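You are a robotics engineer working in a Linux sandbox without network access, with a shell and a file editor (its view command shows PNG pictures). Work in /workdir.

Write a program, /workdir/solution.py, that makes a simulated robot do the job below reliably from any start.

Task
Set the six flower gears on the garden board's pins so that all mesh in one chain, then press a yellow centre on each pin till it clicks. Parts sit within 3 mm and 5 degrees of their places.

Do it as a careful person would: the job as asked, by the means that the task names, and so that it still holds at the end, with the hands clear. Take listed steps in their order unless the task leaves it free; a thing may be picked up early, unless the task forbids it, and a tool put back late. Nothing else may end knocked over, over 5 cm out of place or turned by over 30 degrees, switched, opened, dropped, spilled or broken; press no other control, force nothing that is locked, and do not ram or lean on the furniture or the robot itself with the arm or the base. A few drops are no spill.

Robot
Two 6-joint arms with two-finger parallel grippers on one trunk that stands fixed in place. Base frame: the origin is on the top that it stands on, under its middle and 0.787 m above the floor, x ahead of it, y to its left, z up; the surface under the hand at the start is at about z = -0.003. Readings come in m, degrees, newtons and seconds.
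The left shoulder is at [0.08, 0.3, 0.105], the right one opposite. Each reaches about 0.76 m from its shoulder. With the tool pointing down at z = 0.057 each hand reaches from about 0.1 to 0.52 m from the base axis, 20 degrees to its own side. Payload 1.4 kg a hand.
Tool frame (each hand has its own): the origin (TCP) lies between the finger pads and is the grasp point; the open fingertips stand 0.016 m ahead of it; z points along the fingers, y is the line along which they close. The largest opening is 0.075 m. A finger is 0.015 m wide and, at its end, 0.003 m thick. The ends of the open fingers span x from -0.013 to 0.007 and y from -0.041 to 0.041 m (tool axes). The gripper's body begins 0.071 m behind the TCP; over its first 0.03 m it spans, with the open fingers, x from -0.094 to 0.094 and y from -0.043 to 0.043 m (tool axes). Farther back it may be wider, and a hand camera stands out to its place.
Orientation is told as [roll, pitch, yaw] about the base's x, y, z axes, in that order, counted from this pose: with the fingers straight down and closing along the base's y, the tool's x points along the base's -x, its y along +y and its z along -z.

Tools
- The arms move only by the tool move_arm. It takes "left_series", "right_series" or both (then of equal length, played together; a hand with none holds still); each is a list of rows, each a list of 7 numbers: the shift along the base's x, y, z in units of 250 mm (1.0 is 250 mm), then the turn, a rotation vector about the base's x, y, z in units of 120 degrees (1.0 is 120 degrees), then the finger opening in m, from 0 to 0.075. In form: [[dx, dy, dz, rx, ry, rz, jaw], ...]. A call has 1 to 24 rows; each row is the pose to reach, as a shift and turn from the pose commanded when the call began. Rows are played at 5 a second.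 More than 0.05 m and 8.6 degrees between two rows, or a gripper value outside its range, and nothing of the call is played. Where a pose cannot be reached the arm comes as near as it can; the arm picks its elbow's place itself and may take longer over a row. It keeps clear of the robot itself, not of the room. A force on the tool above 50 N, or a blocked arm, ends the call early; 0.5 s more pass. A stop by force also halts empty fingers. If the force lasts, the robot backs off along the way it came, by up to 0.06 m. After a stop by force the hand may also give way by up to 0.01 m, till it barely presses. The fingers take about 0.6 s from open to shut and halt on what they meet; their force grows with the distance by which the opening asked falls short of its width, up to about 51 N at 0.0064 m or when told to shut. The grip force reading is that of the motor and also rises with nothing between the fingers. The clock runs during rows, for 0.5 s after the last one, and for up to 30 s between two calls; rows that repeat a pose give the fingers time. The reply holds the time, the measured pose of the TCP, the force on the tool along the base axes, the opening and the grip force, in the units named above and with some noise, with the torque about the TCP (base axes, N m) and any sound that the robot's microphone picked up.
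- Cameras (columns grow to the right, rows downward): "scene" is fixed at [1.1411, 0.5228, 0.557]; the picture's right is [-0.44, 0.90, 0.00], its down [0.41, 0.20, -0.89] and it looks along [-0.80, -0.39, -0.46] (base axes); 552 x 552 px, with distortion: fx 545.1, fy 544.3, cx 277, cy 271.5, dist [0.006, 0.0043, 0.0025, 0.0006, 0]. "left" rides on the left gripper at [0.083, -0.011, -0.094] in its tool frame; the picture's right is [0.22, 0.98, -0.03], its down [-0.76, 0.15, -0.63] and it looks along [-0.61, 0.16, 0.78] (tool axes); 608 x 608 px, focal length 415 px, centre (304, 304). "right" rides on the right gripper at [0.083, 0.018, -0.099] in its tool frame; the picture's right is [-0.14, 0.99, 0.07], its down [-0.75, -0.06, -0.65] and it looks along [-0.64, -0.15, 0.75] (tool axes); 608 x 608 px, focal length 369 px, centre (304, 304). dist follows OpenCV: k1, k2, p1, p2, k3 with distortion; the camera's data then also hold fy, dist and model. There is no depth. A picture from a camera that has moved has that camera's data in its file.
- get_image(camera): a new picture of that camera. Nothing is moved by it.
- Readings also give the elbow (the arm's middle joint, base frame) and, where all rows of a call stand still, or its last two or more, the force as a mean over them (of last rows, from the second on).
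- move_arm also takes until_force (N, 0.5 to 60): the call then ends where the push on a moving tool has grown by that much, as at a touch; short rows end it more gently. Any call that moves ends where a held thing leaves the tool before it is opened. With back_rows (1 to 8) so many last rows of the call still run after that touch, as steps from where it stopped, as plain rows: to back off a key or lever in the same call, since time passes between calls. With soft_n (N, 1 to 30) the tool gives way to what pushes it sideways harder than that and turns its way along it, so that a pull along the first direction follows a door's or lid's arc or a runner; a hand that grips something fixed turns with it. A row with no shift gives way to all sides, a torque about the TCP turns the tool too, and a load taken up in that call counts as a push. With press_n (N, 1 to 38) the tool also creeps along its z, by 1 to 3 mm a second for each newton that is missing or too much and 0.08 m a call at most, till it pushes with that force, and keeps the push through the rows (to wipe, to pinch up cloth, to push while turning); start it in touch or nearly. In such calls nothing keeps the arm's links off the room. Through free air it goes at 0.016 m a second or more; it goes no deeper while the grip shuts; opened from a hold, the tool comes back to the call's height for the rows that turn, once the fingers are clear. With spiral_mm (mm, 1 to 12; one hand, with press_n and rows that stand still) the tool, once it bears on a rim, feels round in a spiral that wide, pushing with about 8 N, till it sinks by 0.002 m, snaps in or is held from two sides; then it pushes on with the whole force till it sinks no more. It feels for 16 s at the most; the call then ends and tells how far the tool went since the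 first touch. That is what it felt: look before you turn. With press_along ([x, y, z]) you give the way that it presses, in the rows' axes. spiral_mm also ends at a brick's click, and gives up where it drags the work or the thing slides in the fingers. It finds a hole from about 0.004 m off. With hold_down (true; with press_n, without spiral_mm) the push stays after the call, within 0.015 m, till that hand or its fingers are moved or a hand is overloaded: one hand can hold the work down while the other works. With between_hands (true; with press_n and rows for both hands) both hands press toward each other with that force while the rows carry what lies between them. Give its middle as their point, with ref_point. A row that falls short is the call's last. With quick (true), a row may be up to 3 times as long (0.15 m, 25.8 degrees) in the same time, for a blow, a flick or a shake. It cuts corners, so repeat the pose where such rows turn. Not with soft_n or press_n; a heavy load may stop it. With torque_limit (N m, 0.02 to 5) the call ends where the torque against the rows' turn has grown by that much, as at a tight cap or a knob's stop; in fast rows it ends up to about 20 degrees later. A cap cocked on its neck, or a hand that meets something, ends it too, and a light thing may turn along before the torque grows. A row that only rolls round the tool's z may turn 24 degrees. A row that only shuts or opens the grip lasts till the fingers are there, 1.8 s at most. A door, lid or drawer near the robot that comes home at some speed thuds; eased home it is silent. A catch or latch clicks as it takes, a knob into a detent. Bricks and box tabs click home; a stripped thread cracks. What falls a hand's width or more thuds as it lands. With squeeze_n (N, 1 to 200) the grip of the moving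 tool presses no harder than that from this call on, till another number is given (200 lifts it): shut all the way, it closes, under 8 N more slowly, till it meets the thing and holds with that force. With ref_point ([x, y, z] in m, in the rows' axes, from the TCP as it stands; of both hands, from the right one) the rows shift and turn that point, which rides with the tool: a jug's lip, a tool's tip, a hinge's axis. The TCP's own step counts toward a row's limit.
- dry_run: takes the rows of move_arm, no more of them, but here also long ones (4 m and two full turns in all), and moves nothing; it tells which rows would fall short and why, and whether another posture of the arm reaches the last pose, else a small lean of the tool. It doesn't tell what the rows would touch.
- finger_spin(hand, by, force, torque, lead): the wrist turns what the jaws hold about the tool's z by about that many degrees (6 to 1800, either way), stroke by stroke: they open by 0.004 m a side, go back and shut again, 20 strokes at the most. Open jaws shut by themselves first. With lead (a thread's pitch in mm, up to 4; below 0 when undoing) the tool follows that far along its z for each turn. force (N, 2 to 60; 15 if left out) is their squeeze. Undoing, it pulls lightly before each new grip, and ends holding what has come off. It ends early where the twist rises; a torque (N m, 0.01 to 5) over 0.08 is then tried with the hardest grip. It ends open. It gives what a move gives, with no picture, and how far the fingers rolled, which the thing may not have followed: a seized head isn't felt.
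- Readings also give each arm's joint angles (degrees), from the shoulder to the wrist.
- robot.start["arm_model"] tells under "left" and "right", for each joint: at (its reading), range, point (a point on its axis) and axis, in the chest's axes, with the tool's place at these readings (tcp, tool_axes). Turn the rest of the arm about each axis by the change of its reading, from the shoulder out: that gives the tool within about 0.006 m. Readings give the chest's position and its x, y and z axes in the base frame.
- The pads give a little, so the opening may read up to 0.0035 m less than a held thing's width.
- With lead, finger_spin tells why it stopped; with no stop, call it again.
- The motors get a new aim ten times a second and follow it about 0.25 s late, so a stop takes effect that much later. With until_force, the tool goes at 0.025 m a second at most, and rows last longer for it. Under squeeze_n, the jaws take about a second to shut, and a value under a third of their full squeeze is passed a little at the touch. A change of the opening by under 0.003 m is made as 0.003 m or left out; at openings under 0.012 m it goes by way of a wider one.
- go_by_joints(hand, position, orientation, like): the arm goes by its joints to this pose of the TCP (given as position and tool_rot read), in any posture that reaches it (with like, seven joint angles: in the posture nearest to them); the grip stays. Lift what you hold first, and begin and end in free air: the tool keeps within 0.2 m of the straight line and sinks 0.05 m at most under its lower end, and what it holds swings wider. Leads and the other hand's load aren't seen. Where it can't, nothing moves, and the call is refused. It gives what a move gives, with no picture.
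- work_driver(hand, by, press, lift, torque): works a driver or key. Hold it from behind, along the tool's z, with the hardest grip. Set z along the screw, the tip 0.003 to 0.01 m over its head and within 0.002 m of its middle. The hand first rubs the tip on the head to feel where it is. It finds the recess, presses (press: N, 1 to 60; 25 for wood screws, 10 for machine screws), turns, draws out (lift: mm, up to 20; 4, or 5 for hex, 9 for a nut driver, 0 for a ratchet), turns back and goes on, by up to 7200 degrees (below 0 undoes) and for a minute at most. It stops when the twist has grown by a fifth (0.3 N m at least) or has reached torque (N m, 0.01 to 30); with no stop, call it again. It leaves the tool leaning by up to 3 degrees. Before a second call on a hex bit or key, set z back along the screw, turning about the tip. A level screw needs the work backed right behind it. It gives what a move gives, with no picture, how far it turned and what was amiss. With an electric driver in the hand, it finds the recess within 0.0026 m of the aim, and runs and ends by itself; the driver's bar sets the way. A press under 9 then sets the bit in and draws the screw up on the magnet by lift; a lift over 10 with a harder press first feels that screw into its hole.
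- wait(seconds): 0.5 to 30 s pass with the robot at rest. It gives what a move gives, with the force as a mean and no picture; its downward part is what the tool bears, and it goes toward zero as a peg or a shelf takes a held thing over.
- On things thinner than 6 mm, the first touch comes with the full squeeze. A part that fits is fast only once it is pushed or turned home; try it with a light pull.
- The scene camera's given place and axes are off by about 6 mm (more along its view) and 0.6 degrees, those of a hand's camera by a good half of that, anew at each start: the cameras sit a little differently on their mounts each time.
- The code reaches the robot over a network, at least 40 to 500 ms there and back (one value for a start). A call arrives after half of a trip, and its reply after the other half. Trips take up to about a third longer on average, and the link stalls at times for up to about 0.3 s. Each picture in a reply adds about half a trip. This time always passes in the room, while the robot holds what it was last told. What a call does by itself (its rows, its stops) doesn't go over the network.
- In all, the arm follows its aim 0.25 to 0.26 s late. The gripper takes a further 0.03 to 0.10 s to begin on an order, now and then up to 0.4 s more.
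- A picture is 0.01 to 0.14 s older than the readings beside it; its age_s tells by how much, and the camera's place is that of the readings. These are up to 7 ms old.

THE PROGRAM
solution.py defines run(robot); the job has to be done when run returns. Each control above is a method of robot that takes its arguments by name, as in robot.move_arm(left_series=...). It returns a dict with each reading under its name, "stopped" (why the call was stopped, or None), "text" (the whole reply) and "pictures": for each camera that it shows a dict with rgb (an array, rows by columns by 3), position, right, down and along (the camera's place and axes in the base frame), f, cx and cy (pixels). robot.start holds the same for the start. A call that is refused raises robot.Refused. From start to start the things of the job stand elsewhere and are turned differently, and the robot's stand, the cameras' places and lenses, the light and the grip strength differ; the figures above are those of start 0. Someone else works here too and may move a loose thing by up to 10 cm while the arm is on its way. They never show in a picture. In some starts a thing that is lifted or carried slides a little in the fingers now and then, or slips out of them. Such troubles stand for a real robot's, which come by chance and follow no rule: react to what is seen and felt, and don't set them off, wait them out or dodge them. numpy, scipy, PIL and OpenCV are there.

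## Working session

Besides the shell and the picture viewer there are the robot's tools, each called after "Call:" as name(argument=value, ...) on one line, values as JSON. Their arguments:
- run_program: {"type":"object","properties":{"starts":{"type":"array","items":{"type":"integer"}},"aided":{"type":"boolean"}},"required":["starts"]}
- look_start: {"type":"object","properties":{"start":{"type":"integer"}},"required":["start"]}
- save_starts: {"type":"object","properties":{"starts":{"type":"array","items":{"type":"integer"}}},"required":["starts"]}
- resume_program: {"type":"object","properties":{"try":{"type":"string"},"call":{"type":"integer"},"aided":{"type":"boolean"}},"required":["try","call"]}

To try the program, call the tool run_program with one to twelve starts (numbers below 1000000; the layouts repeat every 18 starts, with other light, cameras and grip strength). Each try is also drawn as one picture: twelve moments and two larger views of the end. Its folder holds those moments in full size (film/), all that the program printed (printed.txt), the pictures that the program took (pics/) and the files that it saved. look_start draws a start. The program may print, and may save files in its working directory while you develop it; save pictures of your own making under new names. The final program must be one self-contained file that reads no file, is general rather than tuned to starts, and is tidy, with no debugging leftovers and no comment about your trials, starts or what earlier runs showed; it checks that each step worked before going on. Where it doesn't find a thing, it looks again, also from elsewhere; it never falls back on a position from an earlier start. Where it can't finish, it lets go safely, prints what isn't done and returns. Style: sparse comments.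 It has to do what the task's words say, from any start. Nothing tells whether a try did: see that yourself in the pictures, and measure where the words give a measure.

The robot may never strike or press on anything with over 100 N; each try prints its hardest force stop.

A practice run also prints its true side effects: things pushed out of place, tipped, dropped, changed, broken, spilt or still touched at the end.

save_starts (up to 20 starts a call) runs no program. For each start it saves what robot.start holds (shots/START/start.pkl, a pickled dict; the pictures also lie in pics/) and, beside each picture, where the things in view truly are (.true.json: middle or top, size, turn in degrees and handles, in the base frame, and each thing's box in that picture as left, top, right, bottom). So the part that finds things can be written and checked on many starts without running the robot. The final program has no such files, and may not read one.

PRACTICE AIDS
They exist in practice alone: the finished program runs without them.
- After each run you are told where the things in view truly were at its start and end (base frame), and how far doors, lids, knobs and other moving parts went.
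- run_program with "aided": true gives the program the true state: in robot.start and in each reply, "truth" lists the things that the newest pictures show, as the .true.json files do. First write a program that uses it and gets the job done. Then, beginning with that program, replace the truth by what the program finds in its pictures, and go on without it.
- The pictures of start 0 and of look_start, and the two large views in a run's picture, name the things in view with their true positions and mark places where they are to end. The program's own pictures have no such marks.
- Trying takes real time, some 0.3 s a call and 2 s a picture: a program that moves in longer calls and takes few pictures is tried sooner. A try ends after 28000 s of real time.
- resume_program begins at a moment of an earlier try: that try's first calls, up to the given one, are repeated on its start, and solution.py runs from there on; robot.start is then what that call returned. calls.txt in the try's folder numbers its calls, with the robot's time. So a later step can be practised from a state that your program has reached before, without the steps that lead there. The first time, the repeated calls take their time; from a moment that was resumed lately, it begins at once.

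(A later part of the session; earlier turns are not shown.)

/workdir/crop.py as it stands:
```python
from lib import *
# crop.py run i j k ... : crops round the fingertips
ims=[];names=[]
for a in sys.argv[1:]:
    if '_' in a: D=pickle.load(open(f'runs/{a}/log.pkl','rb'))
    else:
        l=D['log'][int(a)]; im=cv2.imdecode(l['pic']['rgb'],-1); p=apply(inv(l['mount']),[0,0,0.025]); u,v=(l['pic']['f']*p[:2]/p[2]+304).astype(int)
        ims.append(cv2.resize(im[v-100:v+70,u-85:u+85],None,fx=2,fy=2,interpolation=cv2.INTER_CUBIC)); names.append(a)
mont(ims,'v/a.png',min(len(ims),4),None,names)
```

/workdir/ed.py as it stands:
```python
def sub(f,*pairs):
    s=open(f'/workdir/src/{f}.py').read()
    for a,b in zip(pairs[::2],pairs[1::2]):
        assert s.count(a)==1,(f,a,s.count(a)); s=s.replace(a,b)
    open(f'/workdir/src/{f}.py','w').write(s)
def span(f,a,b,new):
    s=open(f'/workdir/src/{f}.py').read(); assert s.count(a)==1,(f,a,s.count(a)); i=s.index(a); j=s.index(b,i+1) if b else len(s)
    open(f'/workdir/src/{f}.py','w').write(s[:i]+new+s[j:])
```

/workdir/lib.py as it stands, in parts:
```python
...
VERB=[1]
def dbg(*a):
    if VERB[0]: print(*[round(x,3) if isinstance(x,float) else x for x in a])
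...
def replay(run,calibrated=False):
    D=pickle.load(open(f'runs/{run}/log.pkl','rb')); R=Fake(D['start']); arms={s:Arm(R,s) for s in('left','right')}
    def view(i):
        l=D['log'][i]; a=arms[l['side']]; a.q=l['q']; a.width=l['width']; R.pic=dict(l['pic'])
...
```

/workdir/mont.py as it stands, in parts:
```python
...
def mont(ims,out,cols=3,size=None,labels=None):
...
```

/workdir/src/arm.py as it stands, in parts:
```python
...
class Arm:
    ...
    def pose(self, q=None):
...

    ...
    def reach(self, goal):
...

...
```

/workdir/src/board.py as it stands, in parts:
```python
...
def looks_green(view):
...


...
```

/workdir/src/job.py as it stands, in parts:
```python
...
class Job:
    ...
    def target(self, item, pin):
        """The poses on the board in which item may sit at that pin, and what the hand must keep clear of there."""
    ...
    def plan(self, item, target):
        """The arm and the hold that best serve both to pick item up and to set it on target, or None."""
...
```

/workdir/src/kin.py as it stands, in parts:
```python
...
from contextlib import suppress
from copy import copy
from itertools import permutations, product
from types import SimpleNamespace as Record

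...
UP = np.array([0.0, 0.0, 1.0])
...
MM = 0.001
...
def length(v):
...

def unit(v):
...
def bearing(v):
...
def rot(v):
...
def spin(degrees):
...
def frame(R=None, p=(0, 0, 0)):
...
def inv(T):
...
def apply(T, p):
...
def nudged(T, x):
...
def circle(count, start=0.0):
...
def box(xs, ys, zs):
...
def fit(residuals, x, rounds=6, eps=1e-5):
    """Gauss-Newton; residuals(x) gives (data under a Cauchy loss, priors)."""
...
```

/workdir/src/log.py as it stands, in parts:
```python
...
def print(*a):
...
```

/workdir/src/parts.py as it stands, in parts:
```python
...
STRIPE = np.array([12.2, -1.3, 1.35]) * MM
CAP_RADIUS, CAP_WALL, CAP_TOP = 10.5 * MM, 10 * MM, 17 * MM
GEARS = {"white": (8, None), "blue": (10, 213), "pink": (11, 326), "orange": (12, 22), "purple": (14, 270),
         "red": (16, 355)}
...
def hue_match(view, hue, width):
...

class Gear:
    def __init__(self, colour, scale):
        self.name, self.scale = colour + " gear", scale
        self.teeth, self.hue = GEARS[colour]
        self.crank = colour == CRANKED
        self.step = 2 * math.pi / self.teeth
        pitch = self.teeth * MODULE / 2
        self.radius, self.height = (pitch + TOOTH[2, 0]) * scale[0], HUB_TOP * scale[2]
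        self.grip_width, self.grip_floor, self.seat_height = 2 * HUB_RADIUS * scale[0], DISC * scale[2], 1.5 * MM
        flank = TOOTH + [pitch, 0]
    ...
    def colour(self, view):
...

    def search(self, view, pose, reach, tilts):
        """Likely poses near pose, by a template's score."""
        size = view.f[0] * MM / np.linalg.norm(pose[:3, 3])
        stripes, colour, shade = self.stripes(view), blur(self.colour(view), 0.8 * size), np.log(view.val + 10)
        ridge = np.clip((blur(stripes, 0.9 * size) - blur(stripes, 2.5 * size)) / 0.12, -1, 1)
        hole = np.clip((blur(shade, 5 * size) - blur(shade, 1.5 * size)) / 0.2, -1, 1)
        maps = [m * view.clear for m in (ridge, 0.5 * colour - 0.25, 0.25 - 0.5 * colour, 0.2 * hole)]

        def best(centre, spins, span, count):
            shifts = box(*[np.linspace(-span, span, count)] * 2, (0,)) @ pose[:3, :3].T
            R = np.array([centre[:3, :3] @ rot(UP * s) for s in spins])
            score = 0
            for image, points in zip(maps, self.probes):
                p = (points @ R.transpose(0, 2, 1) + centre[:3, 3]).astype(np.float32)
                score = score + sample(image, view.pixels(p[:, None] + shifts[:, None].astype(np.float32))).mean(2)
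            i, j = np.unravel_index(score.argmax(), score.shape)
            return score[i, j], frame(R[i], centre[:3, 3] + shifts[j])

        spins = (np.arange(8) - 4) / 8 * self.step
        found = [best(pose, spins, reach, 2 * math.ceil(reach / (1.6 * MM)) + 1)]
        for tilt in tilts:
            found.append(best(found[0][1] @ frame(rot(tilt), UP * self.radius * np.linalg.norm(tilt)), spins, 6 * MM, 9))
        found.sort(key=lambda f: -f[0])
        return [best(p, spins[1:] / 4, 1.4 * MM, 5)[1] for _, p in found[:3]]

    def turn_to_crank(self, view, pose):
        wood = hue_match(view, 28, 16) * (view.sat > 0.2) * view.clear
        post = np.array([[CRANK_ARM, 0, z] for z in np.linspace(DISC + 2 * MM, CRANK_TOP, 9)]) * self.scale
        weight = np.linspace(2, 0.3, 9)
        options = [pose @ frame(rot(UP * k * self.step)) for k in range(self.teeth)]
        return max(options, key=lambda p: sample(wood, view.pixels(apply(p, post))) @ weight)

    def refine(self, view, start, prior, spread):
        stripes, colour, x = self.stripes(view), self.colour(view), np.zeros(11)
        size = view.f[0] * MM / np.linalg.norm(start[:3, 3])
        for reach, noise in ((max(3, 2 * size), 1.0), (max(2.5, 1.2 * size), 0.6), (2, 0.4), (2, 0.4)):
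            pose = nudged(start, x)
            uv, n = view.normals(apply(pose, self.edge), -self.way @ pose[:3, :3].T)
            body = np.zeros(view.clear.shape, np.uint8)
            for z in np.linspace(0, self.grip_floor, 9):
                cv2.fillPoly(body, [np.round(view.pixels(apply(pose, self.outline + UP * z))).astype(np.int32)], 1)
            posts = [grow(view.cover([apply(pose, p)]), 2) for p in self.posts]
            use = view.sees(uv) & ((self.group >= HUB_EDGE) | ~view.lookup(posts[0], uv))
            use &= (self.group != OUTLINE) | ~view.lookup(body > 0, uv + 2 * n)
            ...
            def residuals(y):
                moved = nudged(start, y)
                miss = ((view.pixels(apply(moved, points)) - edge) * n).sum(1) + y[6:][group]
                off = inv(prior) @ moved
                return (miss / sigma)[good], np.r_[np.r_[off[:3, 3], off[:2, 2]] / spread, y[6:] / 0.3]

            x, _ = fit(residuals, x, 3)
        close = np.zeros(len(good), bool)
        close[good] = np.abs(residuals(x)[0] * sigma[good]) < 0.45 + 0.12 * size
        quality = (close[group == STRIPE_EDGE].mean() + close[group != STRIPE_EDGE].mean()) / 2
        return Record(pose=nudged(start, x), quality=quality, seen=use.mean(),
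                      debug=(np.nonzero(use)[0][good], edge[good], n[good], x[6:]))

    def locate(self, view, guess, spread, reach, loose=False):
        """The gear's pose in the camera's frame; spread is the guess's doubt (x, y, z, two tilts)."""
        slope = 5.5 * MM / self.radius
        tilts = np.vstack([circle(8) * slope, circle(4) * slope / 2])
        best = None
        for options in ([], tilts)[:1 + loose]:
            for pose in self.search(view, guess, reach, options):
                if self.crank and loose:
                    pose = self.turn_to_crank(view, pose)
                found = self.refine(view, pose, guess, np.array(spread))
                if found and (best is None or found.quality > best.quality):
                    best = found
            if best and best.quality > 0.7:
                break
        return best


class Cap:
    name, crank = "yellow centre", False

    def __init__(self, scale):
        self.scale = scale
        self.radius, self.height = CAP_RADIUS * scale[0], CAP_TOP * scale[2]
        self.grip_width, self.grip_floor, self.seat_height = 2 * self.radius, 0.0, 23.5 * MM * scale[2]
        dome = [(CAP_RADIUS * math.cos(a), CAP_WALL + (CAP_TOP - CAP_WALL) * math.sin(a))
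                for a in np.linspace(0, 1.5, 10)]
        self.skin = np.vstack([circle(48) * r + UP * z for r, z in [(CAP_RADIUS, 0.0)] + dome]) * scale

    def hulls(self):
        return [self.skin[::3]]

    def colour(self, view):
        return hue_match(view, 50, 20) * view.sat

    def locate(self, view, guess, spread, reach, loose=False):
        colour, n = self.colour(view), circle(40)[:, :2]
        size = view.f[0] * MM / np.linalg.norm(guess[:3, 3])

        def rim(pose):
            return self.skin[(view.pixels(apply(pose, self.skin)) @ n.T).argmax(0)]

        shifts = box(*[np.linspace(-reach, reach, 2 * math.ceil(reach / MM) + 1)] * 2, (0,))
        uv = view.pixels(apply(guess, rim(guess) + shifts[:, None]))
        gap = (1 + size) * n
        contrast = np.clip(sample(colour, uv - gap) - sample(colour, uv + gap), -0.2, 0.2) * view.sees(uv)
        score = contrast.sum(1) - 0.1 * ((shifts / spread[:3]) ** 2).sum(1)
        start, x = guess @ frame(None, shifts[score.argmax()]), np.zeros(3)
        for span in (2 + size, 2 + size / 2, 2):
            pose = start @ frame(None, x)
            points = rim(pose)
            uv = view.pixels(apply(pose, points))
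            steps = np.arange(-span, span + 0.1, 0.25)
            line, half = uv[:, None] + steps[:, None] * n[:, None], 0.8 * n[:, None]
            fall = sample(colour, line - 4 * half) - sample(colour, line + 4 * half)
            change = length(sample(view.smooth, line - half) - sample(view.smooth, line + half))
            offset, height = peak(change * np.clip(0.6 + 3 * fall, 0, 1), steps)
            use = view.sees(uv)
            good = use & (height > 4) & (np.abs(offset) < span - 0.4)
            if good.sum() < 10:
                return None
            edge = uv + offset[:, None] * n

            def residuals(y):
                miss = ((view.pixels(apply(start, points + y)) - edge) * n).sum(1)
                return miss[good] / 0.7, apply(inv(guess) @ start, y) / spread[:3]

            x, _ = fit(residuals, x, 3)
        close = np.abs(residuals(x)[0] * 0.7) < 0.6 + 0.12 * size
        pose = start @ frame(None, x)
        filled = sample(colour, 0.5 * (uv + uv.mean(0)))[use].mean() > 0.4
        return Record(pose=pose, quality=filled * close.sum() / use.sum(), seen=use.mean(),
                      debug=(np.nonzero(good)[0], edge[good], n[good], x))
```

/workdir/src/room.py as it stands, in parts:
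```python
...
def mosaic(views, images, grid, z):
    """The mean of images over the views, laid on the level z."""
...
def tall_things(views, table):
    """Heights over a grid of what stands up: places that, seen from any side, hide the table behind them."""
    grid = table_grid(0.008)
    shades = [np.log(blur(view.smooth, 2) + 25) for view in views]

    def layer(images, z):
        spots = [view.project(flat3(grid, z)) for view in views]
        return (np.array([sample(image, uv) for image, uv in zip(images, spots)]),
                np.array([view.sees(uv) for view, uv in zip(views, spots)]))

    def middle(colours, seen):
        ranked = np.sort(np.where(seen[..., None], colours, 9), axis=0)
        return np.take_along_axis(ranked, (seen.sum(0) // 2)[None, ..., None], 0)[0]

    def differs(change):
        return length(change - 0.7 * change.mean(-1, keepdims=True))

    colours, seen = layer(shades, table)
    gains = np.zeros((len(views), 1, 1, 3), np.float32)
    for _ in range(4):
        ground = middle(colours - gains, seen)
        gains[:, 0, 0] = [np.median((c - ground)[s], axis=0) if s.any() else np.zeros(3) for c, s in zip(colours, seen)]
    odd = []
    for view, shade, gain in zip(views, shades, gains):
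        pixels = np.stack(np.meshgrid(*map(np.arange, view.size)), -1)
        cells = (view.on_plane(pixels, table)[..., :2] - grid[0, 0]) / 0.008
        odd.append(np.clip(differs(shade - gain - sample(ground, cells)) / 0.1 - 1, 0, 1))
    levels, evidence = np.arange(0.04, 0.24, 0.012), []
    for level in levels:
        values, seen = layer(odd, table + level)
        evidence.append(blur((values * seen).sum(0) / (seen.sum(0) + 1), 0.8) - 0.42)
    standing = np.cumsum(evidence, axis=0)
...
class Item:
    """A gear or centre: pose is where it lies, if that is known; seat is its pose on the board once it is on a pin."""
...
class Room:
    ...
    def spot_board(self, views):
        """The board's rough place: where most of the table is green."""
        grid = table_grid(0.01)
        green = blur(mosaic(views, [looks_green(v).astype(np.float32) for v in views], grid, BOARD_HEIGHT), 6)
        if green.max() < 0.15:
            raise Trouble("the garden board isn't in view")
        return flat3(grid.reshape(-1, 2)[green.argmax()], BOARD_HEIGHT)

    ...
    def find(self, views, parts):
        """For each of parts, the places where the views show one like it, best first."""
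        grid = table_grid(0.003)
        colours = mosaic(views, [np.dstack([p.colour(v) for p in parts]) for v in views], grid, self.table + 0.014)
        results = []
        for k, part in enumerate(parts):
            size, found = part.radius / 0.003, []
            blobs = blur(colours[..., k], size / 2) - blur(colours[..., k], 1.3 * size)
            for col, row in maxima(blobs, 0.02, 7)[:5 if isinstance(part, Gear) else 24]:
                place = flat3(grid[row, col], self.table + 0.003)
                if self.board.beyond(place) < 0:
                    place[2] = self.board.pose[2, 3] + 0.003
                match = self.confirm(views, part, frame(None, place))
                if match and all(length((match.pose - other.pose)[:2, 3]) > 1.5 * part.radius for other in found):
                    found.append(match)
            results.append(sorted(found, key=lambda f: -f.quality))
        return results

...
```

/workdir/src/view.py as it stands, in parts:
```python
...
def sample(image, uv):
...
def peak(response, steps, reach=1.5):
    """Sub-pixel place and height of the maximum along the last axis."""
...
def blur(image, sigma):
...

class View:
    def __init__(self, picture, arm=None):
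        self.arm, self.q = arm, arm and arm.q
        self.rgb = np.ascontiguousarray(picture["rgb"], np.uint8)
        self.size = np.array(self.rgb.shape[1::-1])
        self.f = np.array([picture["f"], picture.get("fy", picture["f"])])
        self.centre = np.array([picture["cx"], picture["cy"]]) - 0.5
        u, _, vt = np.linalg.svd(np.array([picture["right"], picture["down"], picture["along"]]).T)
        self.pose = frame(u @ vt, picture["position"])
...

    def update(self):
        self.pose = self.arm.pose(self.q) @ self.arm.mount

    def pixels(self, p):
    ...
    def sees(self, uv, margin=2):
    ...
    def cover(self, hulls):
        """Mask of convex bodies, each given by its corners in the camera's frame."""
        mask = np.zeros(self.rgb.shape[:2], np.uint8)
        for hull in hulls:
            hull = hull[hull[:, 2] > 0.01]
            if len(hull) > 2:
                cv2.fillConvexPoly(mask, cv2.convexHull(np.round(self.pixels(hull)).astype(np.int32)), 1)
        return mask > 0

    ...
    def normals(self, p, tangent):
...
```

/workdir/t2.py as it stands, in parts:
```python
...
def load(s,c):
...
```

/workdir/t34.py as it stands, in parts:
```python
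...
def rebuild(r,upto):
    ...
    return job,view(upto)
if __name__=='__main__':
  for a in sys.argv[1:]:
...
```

View /workdir/v/a.png

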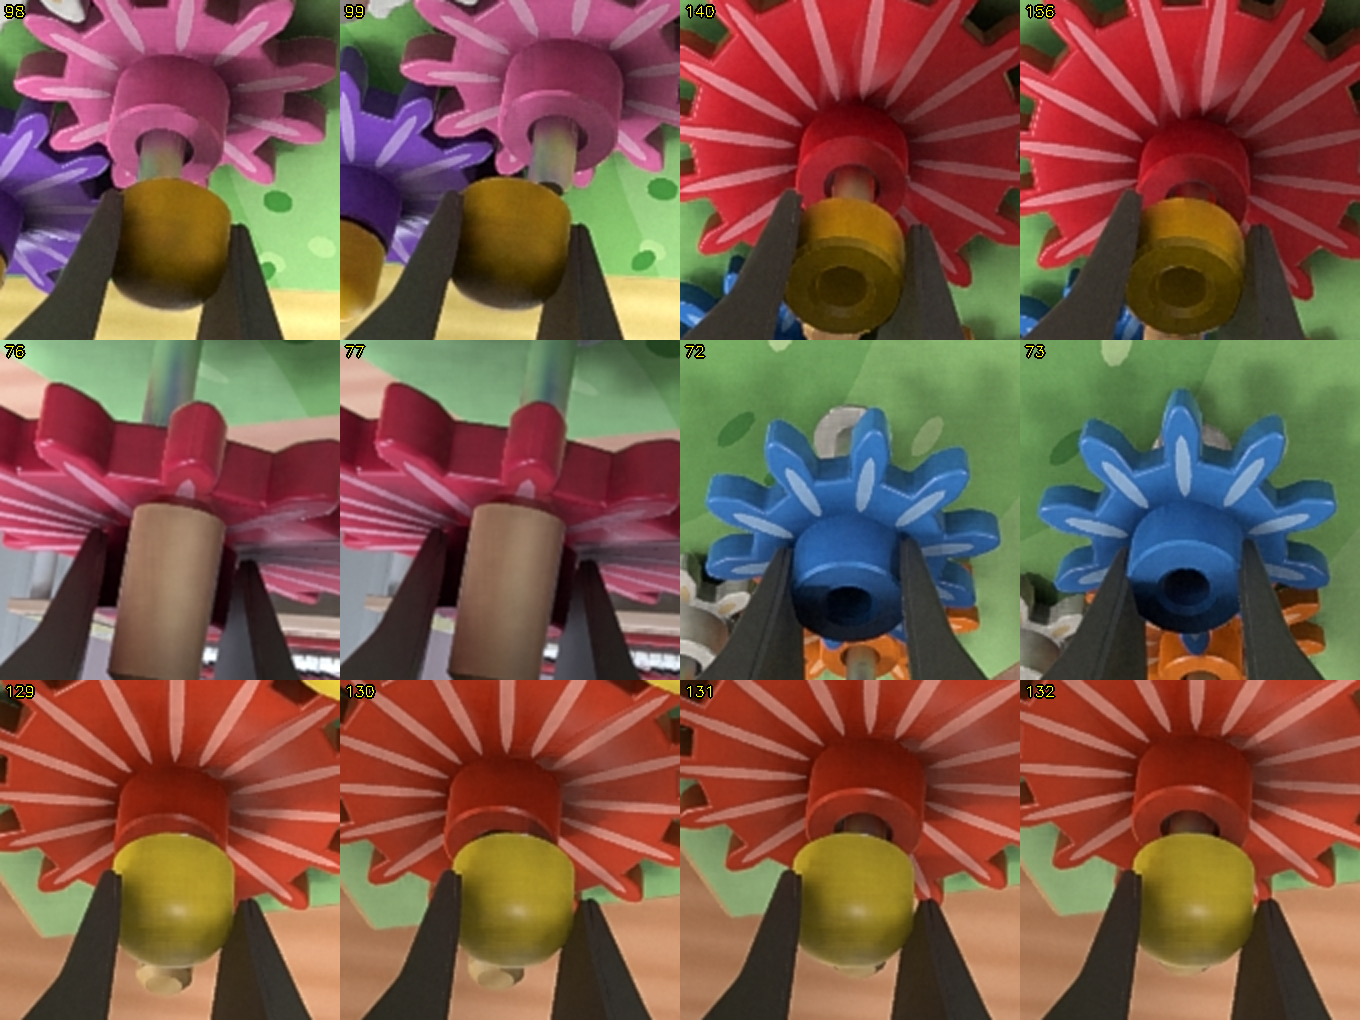

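```bash
cd /workdir && cat > t35.py <<'E'
from lib import *
import json
D=pickle.load(open('runs/019_start1/log.pkl','rb'))
for i in (132,134,137):
    for t in D['log'][i]['truth']:
        if t['name']=='flower centre' and t['centre'][1]>.3: print(i,t)
for m in D['moves']:
    if 359<=m['call']<=363: print(m['call'],m['reply']['left_position'],m['reply'].get('heard'),m['rows'])
gaps=[];keys={}
for s in range(98):
    T={}
    for f in glob.glob(f'shots/{s}/pics/*.true.json'):
        J=json.load(open(f))
        for t in (J if isinstance(J,list) else J.get('things',[])): T[(t['name'],str(t.get('centre')))]=t
    T=list(T.values())
    for c in T:
        if c['name']=='flower centre':
            keys[tuple(c)]=keys.get(tuple(c),0)+1
            for t in T:
                if t['name']=='activity tray':
                    if not gaps: print(t)
                    yaw=[v for k,v in t.items() if 'turn' in k or 'yaw' in k][0]
                    p=np.abs(spin(-yaw)@(np.array(c['centre'])-t['centre']))[:2]; g=np.array(t['size'][:2])/2-p
                    if g.min()>-0.04: gaps.append((s,*np.sort(g*1000).round()))
print(keys); g=np.array(gaps); print(len(g)); print(g[(np.abs(g[:,1])<30)].astype(int).tolist())
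E
python t35.py; python crop.py 019_start1 131 132 136 137
```

```text
132 {'name': 'flower centre', 'centre': [0.427, 0.356, 0.009], 'size': [0.019, 0.019, 0.016], 'yaw': -151.0, 'tilt': 0, 'foot_top_z': [0.001, 0.017]}
134 {'name': 'flower centre', 'centre': [0.38, 0.355, 0.009], 'size': [0.019, 0.019, 0.016], 'yaw': -32.0, 'tilt': 180, 'foot_top_z': [0.001, 0.017]}
137 {'name': 'flower centre', 'centre': [0.38, 0.355, 0.009], 'size': [0.019, 0.019, 0.016], 'yaw': -32.0, 'tilt': 180, 'foot_top_z': [0.001, 0.017]}
359 [0.425, 0.3561, 0.0359] None 5
361 [0.4305, 0.3132, 0.1081] None 18
362 [0.4308, 0.3132, 0.108] None 2
363 [0.4308, 0.3133, 0.108] None 2
{'name': 'activity tray', 'centre': [0.32, -0.252, 0.002], 'size': [0.231, 0.241, 0.011], 'yaw': -104.0, 'tilt': 0, 'foot_top_z': [-0.003, 0.008]}
{'name': 'activity tray', 'centre': [0.486, 0.375, 0.002], 'size': [0.231, 0.241, 0.011], 'yaw': -86.0, 'tilt': 0, 'foot_top_z': [-0.003, 0.008], 'box': [180, 106, 608, 434]}
{('name', 'centre', 'size', 'yaw', 'tilt', 'foot_top_z', 'box'): 154, ('name', 'centre', 'size', 'yaw', 'tilt', 'foot_top_z'): 434}
549
[[0, 26, 60], [1, 24, 79], [2, 23, 57], [3, 22, 45], [4, -27, 117], [4, 23, 107], [5, 16, 67], [6, 20, 38], [6, -10, 65], [8, 22, 116], [9, 26, 107], [10, 23, 36], [10, 19, 49], [11, -28, 128], [11, 26, 127], [11, 17, 77], [12, -27, -15], [12, 27, 113], [13, 28, 70], [16, -18, 104], [16, -26, 92], [16, 15, 110], [18, 26, 60], [19, 24, 79], [20, 23, 57], [21, 22, 45], [22, -27, 117], [22, 23, 107], [23, 16, 67], [24, 20, 38], [24, -11, 67], [26, 22, 116], [27, 26, 107], [28, 23, 36], [28, 19, 49], [29, -28, 128], [29, 26, 127], [29, 17, 77], [30, -27, -15], [30, 27, 113], [31, 28, 70], [34, -18, 104], [34, -26, 92], [34, 15, 110], [36, 26, 60], [37, 24, 79], [38, 23, 57],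 [39, 22, 45], [40, -27, 117], [40, 23, 107], [41, 16, 67], [42, 20, 38], [42, -11, 64], [44, 22, 116], [45, 26, 107], [46, 23, 36], [46, 19, 49], [47, -28, 128], [47, 26, 127], [47, 17, 77], [48, -27, -15], [48, 27, 113], [49, 28, 70], [52, -18, 104], [52, -26, 92], [52, 15, 110], [54, 26, 60], [55, 24, 79], [56, 23, 57], [57, 22, 45], [58, -27, 117], [58, 23, 107], [59, 16, 67], [60, 20, 38], [60, -11, 64], [62, 22, 116], [63, 26, 107], [64, 23, 36], [64, 19, 49], [65, -28, 128], [65, 26, 127], [65, 17, 77], [66, -27, -15], [66, 27, 113], [67, 28, 70], [70, -18, 104], [70, -26, 92], [70, 15, 110], [72, 26, 60], [73, 24, 79], [74, 23, 57], [75, 22, 45], [76, -27, 117], [76, 23, 107], [77, 16, 67], [78, 20, 38], [78, -10, 65], [80, 22, 116], [81, 26, 107], [82, 23, 36], [82, 19, 49], [83, -28, 128], [83, 26, 127], [83, 17, 77], [84, -27, -15], [84, 27, 113], [85, 28, 70], [88, -18, 104], [88, -26, 92], [88, 15, 110], [90, 26, 60], [91, 24, 79], [92, 23, 57], [93, 22, 45], [94, -27, 117], [94, 23, 107], [95, 16, 67], [96, 20, 38], [96, -11, 66]]
```

View /workdir/v/a.png

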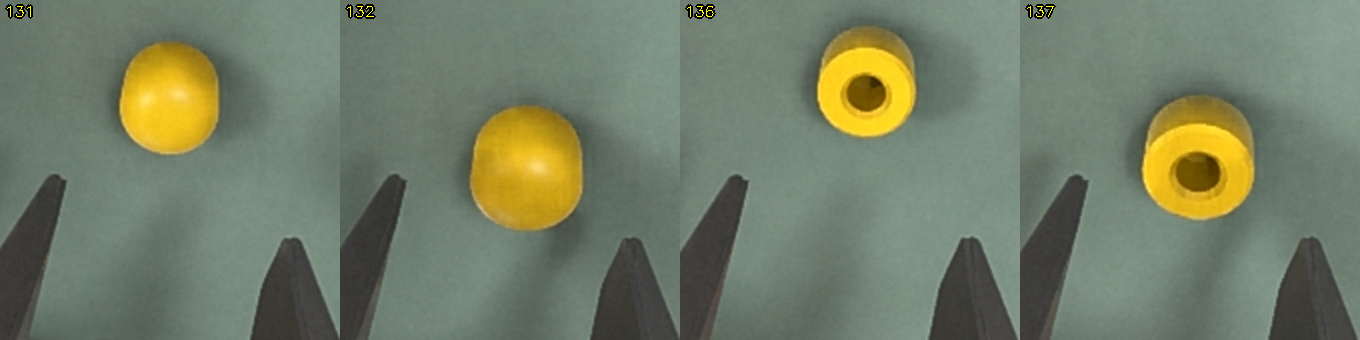

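```bash
cd /workdir && grep -h clutter runs/019_start3/dbg.txt; cat > t36.py <<'E'
from t34 import *
D=pickle.load(open('runs/019_start3/log.pkl','rb')); job,v=rebuild('019_start3',len(D['log'])-1)
for a in job.arms:
    l=[l for l in D['log'] if l['side']==a.side][-1]; a.error=l['error']; a.held=None
it=Item(job.room.cap); it.pose=frame(None,[.328,-.013,job.room.table]); job.room.items.append(it)
t=job.target(it,5); print(job.plan(it,t)); print(bearing((job.room.board.pose@job.gears[5].seat)[:,0]))
E
python t36.py | cut -c1-200 | head -3
```

```text
74 118 clutter [[0.72, -0.81, 0.19, 0.04, 0.13], [0.82, -0.73, 0.12, 0.02, 0.02], [0.84, -0.35, 0.08, 0.02, 0.0], [-0.05, -0.23, 0.12, 0.01, 0.0], [0.84, -0.17, 0.13, 0.0, 0.01], [0.82, -0.06, 0.17, 0.03, 0.02], [0.82, 0.09, 0.23, 0.08, 0.03], [0.83, 0.22, 0.23, 0.0, 0.01], [0.57, 0.49, 0.09, 0.01, 0.0], [0.07, 0.73, 0.14, 0.02, 0.05], [0.62, 0.77, 0.23, 0.05, 0.03], [0.56, 0.8, 0.14, 0.02, 0.05], [0.3, 0.82, 0.2, 0.03, 0.02], [0.6, 0.84, 0.15, 0.0, 0.0]]
plan yellow centre ('left', 0, 0, 5, 18)
namespace(arm=<lib.Arm object at 0x7fed64411550>, hold=array([[-0.65,  0.76,  0.  , -0.  ],
       [ 0.76,  0.65,  0.  ,  0.  ],
```

```bash
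cd /workdir && grep -h "found yel" runs/019_start3/dbg.txt; echo; grep -h "found yel" runs/01[89]_*/dbg.txt | tr -d '(),' | cut -c1-90; cat > t37.py <<'E'
from lib import *
import resource
dbg.note=lambda *a,**k:None
def survey(r):
    D,arms,view=replay(r); room=Room(arms)
    n=[i for i,l in enumerate(D['log']) if 'pick' in l['tag']][0]
    V=[view(i) for i in range(n)]; it=iter(V[:24]); rest=iter(V[24:])
    room.sweep=lambda arm:[next(it) for _ in range(12)]; room.peer=lambda *a:next(rest,None)
    for a in arms: a.play=lambda *a,**k:None
    room.survey(); return D,room,V,view
if __name__=='__main__':
  for r in sys.argv[1:]:
    t=time.process_time(); D,room,V,view=survey(r)
    print([i.pose[:3,3].round(3).tolist() for i in room.items[6:] if i.pose is not None],'cpu',time.process_time()-t,'MB',resource.getrusage(0).ru_maxrss/1e3)
E
python t37.py 019_start3 | tail -1
```

```text
74 118 found yellow centre [(1.0), (1.0), (1.0), (1.0), (1.0), (0.85), (0.5), (0.34)]
107 209 found yellow centre [(1.0), (1.0), (1.0), (0.92), (0.88), (0.72), (0.4), (0.35)]

73 112 found yellow centre [1.0 1.0 1.0 1.0 0.86 0.79 0.4 0.32]
64 94 found yellow centre [1.0 1.0 1.0 0.95 0.95 0.85 0.45 0.32]
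95 165 found yellow centre [1.0 0.92 0.69 0.5 0.48 0.38 0.35 0.33]
71 120 found yellow centre [1.0 1.0 0.99 0.99 0.94 0.8 0.34 0.31]
64 110 found yellow centre [1.0 1.0 1.0 1.0 1.0 0.95 0.32 0.3]
73 116 found yellow centre [1.0 1.0 1.0 1.0 1.0 0.98 0.67 0.52]
368 623 found yellow centre [0.98 0.81 0.8 0.52 0.43 0.43 0.35 0.35]
73 116 found yellow centre [1.0 1.0 1.0 1.0 0.99 0.99 0.41 0.24]
73 105 found yellow centre [1.0 1.0 0.94 0.81 0.74 0.66 0.28 0.28]
74 118 found yellow centre [1.0 1.0 1.0 1.0 1.0 0.85 0.5 0.34]
107 209 found yellow centre [1.0 1.0 1.0 0.92 0.88 0.72 0.4 0.35]
73 106 found yellow centre [1.0 1.0 1.0 1.0 0.96 0.82 0.28 0.21]
73 106 found yellow centre [1.0 1.0 1.0 0.96 0.94 0.92 0.35 0.35]
73 122 found yellow centre [0.99 0.99 0.96 0.94 0.94 0.92 0.24 0.21]
388 691 found yellow centre [0.88 0.42 0.42 0.41 0.41 0.4 0.35 0.3]
[[0.305, 0.451, -0.002], [0.284, 0.408, -0.002], [0.454, 0.418, -0.002], [0.327, -0.118, -0.005], [0.289, -0.16, -0.006], [0.328, -0.011, -0.01]] cpu 29.402283039 MB 824.3
```

```bash
cd /workdir && python - <<'E'
from ed import *
span('view','class View:','    def update(self):','''@lru_cache(maxsize=4)
def developed(data, shape):
    """A picture smoothed, and its hue, saturation and value; few are kept, to save memory."""
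    smooth = blur(np.frombuffer(data, np.uint8).reshape(shape).astype(np.float32), 0.7)
    return smooth, *cv2.split(cv2.cvtColor(blur(smooth, 0.8), cv2.COLOR_RGB2HSV))


class View:
    smooth, hue, sat, val = (property(lambda self, k=k: developed(*self.raw)[k]) for k in range(4))

    def __init__(self, picture, arm=None):
        self.arm, self.q = arm, arm and arm.q
        rgb = np.asarray(picture["rgb"], np.uint8)
        self.raw, self.size = (rgb.tobytes(), rgb.shape), np.array(rgb.shape[1::-1])
        self.f = np.array([picture["f"], picture.get("fy", picture["f"])])
        self.centre = np.array([picture["cx"], picture["cy"]]) - 0.5
        u, _, vt = np.linalg.svd(np.array([picture["right"], picture["down"], picture["along"]]).T)
        self.pose = frame(u @ vt, picture["position"])
        self.clear = np.ones(rgb.shape[:2], bool)

''')
sub('view','mask = np.zeros(self.rgb.shape[:2], np.uint8)','mask = np.zeros(self.clear.shape, np.uint8)')
sub('kin','from copy import copy\n','from copy import copy\nfrom functools import lru_cache\n')
sub('room','''mosaic(views, [looks_green(v).astype(np.float32) for v in views], grid''','''mosaic(views, (looks_green(v).astype(np.float32) for v in views), grid''',
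'''mosaic(views, [np.dstack([p.colour(v) for p in parts]) for v in views], grid''','''mosaic(views, (np.dstack([p.colour(v) for p in parts]) for v in views), grid''',
'''    shades = [np.log(blur(view.smooth, 2) + 25) for view in views]

''','''
    def shades():
        return (np.log(blur(view.smooth, 2) + 25) for view in views)

''','layer(shades, table)','layer(shades(), table)','zip(views, shades, gains)','zip(views, shades(), gains)')
open('lib.py','a').write("View.rgb=property(lambda s:np.frombuffer(s.raw[0],np.uint8).reshape(s.raw[1]).copy())\ndbg.note=lambda *a,**k:None\n")
E
grep -n "\.rgb" src/{view,board,parts,arm,room,job}.py; python t37.py 019_start3 | tail -1 | cut -c130-
cat > t38.py <<'E'
from t37 import *
# collect cap candidates (true and false) from surveys and seek views -> capset.pkl
VERB[0]=0
S=[]
for r in sys.argv[1:]:
    D,room,V,view=survey(r)
    sets=[V]; extra=[i for i,l in enumerate(D['log']) if 'seek/' in l['tag']][:2]
    if extra: sets.append([view(i) for i in extra])
    for W in sets:
        calls=[]; loc=room.cap.locate
        def spy(v,g,*a):
            m=loc(v,g,*a)
            if m:
                T=[t for t in v.log['truth'] if t['name']=='flower centre']; p=(v.pose@m.pose)[:3,3]
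                d=min([length(p[:2]-t['centre'][:2]) for t in T]+[1])
                S.append(dict(r=r,i=v.number,guess=g,pose=m.pose,q=m.quality,d=d,scale=room.cap.scale,pic=v.log['pic'],clear=np.packbits(v.clear)))
            return m
        room.cap.locate=spy; room.find(W,[room.cap]); room.cap.locate=loc
pickle.dump(S,open('capset%d.pkl'%os.getpid(),'wb'))
E
rm -f capset*.pkl; (python t38.py 018_start0 018_start2 018_start4 018_start5 019_start1 019_start3 & python t38.py 019_start6 019_start7 019_start8 019_start10 019_start11; wait)
cat > t39.py <<'E'
from lib import *
S=sum([pickle.load(open(f,'rb')) for f in glob.glob('capset*.pkl')],[])
def mk(s):
    v=View(dict(s['pic'],rgb=cv2.imdecode(s['pic']['rgb'],-1))); v.clear=np.unpackbits(s['clear'])[:v.clear.size].reshape(v.clear.shape)>0; return v
def crop(v,pose,h=28,k=2.4):
    c=v.pixels(apply(pose,[0,0,.008])); return cv2.resize(cv2.getRectSubPix(v.rgb,(2*h,2*h),tuple(map(float,c))),None,fx=k,fy=k,interpolation=cv2.INTER_CUBIC)
if __name__=='__main__':
    F=sorted([s for s in S if s['d']>.025],key=lambda s:-s['q'])[:30]+sorted([s for s in S if s['d']<.012],key=lambda s:s['q'])[:20]
    mont([crop(mk(s),s['pose']) for s in F],'v/a.png',10,None,['%s %.2f'%(s['r'][9:],s['q']) for s in F]); print(len(S))
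E
python t39.py
```

```text
 -0.011, -0.01]] cpu 30.586420238 MB 345.332
673
```

View /workdir/v/a.png

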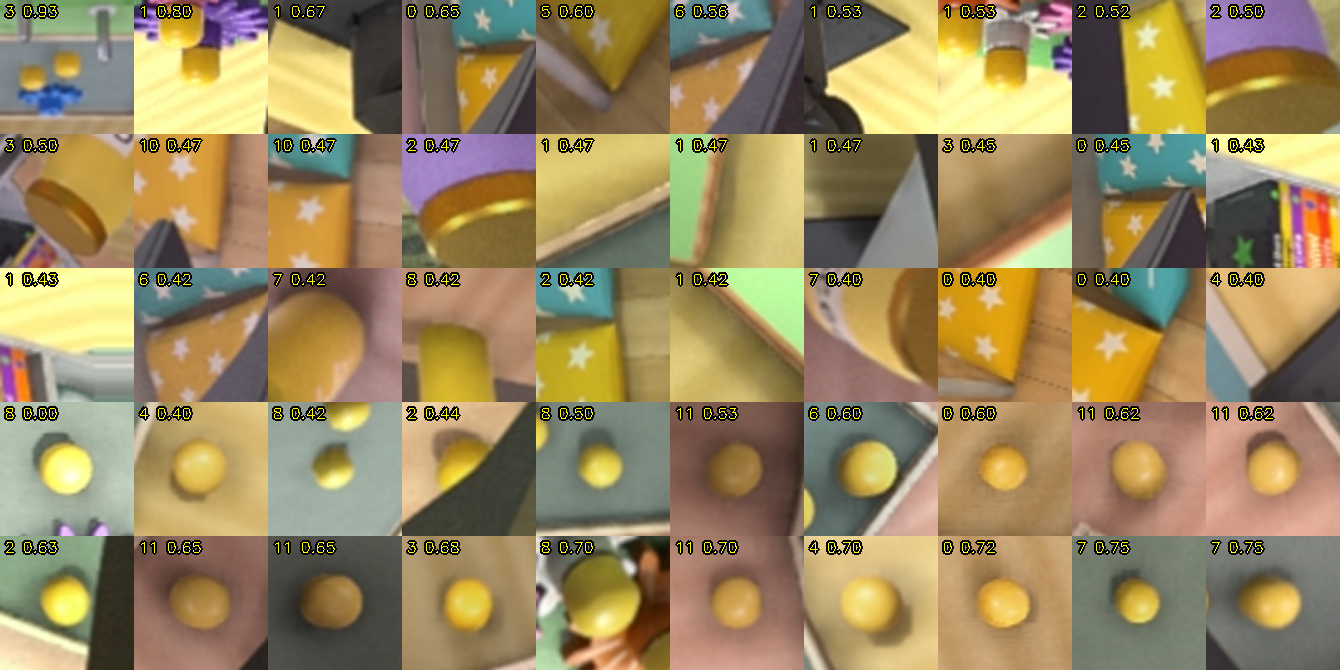

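```bash
cd /workdir && cp -r src src_old3 && python - <<'E'
from ed import *
sub('parts','''CAP_RADIUS, CAP_WALL, CAP_TOP = 10.5 * MM, 10 * MM, 17 * MM
''','''CAP_RADIUS, CAP_WALL, CAP_TOP, CAP_BORE = 10.5 * MM, 10 * MM, 17 * MM, 5.5 * MM
''','''class Gear:
''','''class Guess:
    """A part's likely pose, taken into the camera's frame; it may be off by reach along axes and by tilt (rad) about them."""

    def __init__(self, view, pose, reach, tilt, axes=np.eye(3)):
        self.pose, self.axes = inv(view.pose) @ pose, view.pose[:3, :3].T @ axes
        self.reach, self.tilt = np.array(reach), tilt
        self.pixels_per_mm = view.f[0] * MM / length(self.pose[:3, 3])

    def shifts(self, step, most=1.0):
        spans = np.minimum(self.reach[:2], most)
        return box(*[np.linspace(-s, s, 2 * math.ceil(s / step) + 1) for s in spans], (0,)) @ self.axes.T

    def misfit(self, pose):
        tilt = self.pose[:3, :2] @ (pose[:3, 2] @ self.pose[:3, 1::-1] * [-1, 1])
        return np.r_[(pose - self.pose)[:3, 3] @ self.axes / self.reach, tilt @ self.axes / self.tilt]


class Gear:
''')
span('parts','    def search(self, view, pose, reach, tilts):','    def turn_to_crank','''    def search(self, view, guess, tilts):
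        """Likely poses near the guess, by a template's score."""
        size = guess.pixels_per_mm
        stripes, colour, shade = self.stripes(view), blur(self.colour(view), 0.8 * size), np.log(view.val + 10)
        ridge = np.clip((blur(stripes, 0.9 * size) - blur(stripes, 2.5 * size)) / 0.12, -1, 1)
        hole = np.clip((blur(shade, 5 * size) - blur(shade, 1.5 * size)) / 0.2, -1, 1)
        maps = [m * view.clear for m in (ridge, 0.5 * colour - 0.25, 0.25 - 0.5 * colour, 0.2 * hole)]

        def best(centre, spins, shifts):
            R = np.array([centre[:3, :3] @ rot(UP * s) for s in spins])
            score = 0
            for image, points in zip(maps, self.probes):
                p = (points @ R.transpose(0, 2, 1) + centre[:3, 3]).astype(np.float32)
                score = score + sample(image, view.pixels(p[:, None] + shifts[:, None].astype(np.float32))).mean(2)
            i, j = np.unravel_index(score.argmax(), score.shape)
            return score[i, j], frame(R[i], centre[:3, 3] + shifts[j])

        spins = (np.arange(8) - 4) / 8 * self.step
        found = [best(guess.pose, spins, guess.shifts(1.6 * MM))]
        for tilt in tilts:
            tilted = found[0][1] @ frame(rot(tilt), UP * self.radius * length(tilt))
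            found.append(best(tilted, spins, guess.shifts(1.5 * MM, 6 * MM)))
        found.sort(key=lambda f: -f[0])
        return [best(p, spins[1:] / 4, guess.shifts(0.7 * MM, 1.4 * MM))[1] for _, p in found[:3]]

''')
sub('parts','''    def refine(self, view, start, prior, spread):
        stripes, colour, x = self.stripes(view), self.colour(view), np.zeros(11)
        size = view.f[0] * MM / np.linalg.norm(start[:3, 3])
''','''    def refine(self, view, start, guess):
        stripes, colour, size, x = self.stripes(view), self.colour(view), guess.pixels_per_mm, np.zeros(11)
''','''                off = inv(prior) @ moved
                return (miss / sigma)[good], np.r_[np.r_[off[:3, 3], off[:2, 2]] / spread, y[6:] / 0.3]
''','''                return (miss / sigma)[good], np.r_[guess.misfit(moved), y[6:] / 0.3]
''','''    def locate(self, view, guess, spread, reach, loose=False):
        """The gear's pose in the camera's frame; spread is the guess's doubt (x, y, z, two tilts)."""
''','''    def locate(self, view, guess, loose=False):
        """The match of the gear near the guess, or None; a loose one may be tilted and turned any way."""
''','self.search(view, guess, reach, options)','self.search(view, guess, options)','self.refine(view, pose, guess, np.array(spread))','self.refine(view, pose, guess)',
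'return Record(pose=nudged(start, x), quality=quality','return Record(pose=view.pose @ nudged(start, x), quality=quality')
span('parts','class Cap:',None,'''class Cap:
    name, crank = "yellow centre", False

    def __init__(self, scale):
        self.scale = scale
        self.radius, self.height = CAP_RADIUS * scale[0], CAP_TOP * scale[2]
        self.grip_width, self.grip_floor, self.seat_height = 2 * self.radius, 0.0, 22.5 * MM * scale[2]
        dome = [(CAP_RADIUS * math.cos(a), CAP_WALL + (CAP_TOP - CAP_WALL) * math.sin(a))
                for a in np.linspace(0, 1.5, 10)]
        self.skin = np.vstack([circle(48) * r + UP * z for r, z in [(CAP_RADIUS, 0.0)] + dome]) * scale

    def hulls(self):
        return [self.skin[::3]]

    def colour(self, view):
        return hue_match(view, 50, 20) * view.sat

    def edges(self, view, pose):
        """Points on the outline and then, where the underside shows, on the bore's rim; their pixels and normals."""
        uv = view.pixels(apply(pose, self.skin))
        hull = cv2.convexHull(uv.astype(np.float32), returnPoints=False)[:, 0]
        hull = np.r_[hull, hull[0]]
        way = np.r_[0, np.cumsum(length(np.diff(uv[hull], axis=0)))]
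        loops = [np.array([np.interp(np.arange(48) * way[-1] / 48, way, c) for c in self.skin[hull].T]).T]
        if unit(pose[:3, 3]) @ pose[:3, 2] > 0.25:
            loops.append(circle(16) * CAP_BORE * self.scale)
        points, tangent = np.vstack(loops), np.vstack([np.roll(p, -1, 0) - np.roll(p, 1, 0) for p in loops])
        return points, *view.normals(apply(pose, points), unit(tangent) @ pose[:3, :3].T)

    def search(self, view, guess, colour):
        _, uv, n = (v[:48] for v in self.edges(view, guess.pose))
        shifts, middle = guess.shifts(MM), apply(guess.pose, UP * self.height / 2)
        uv = view.pixels(middle + shifts)[:, None] + (uv - view.pixels(middle)) * (middle[2] / (middle + shifts)[:, 2, None, None])
        gap = (0.6 + 0.6 * guess.pixels_per_mm) * n
        across, along = (length(sample(view.smooth, uv - g) - sample(view.smooth, uv + g)) for g in (gap, gap[:, ::-1] * [1, -1]))
        contrast = np.clip(5 * (sample(colour, uv - gap) - sample(colour, uv + gap)), -1, 1)
        score = (contrast + (across - along) / (across + along + 8)) * view.sees(uv)
        return frame(None, shifts[score.sum(1).argmax()]) @ guess.pose

    def locate(self, view, guess, loose=False):
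        colour, size, x = self.colour(view), guess.pixels_per_mm, np.zeros(6)
        start = self.search(view, guess, colour)
        for span in (2 + size, 2 + size / 2, 2):
            points, uv, n = self.edges(view, nudged(start, x))
            steps = np.arange(-span, span + 0.1, 0.25)
            line, half = uv[:, None] + steps[:, None] * n[:, None], 0.8 * n[:, None]
            fall = sample(colour, line - 4 * half) - sample(colour, line + 4 * half)
            across, along = (length(sample(view.smooth, line - h) - sample(view.smooth, line + h))
                             for h in (half, half[..., ::-1] * [1, -1]))
            offset, height = peak(np.maximum(across - along, 0) * np.clip(0.6 + 3 * fall, 0, 1), steps)
            use = view.sees(uv)
            good = use & (height > 2) & (np.abs(offset) < span - 0.4)
            if good.sum() < 10:
                return None
            edge = uv + offset[:, None] * n

            def residuals(y):
                miss = ((view.pixels(apply(nudged(start, y), points)) - edge) * n).sum(1)
                return miss[good] / 0.7, np.r_[guess.misfit(nudged(start, y)), y[5] / 1e-3]

            x, _ = fit(residuals, x, 3)
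        close = np.zeros(len(good))
        close[good] = np.exp(-(residuals(x)[0] * 0.7 / (0.7 + 0.12 * size)) ** 2)
        filled = np.clip(sample(colour, 0.5 * (uv + uv.mean(0)))[use].mean() / 0.4, 0, 1)
        return Record(pose=view.pose @ nudged(start, x), quality=filled * close[use].mean(), seen=use.mean(),
                      debug=(points[good], edge[good], n[good], close))
''')
E
cat > t40.py <<'E'
from t39 import *
t=time.time()
for s in S:
    v=mk(s); cap=Cap(s['scale']); G=v.pose@s['guess']; m=cap.locate(v,Guess(v,G,[.016,.016,.004],0.1,G[:3,:3])); s['q2']=m.quality if m else 0
    if m: s['pose']=inv(v.pose)@m.pose
print(time.time()-t)
for k in('q','q2'):
    print(k,'true',np.percentile([s[k] for s in S if s['d']<.012],[0,2,5,10,25,50]),'false',np.percentile([s[k] for s in S if s['d']>.025],[50,90,95,98,99]))
F=sorted([s for s in S if s['d']>.025],key=lambda s:-s['q2'])[:10]+sorted([s for s in S if s['d']<.012],key=lambda s:s['q2'])[:10]
mont([crop(mk(s),s['pose']) for s in F],'v/a.png',10,None,['%s %.2f'%(s['r'][9:],s['q2']) for s in F])
E
python t40.py
```

```text
40.51027250289917
q true [0.   0.51 0.65 0.78 0.88 1.  ] false [0.   0.35 0.42 0.5  0.58]
q2 true [0.48 0.65 0.71 0.79 0.88 0.93] false [0.22 0.39 0.44 0.5  0.61]
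```

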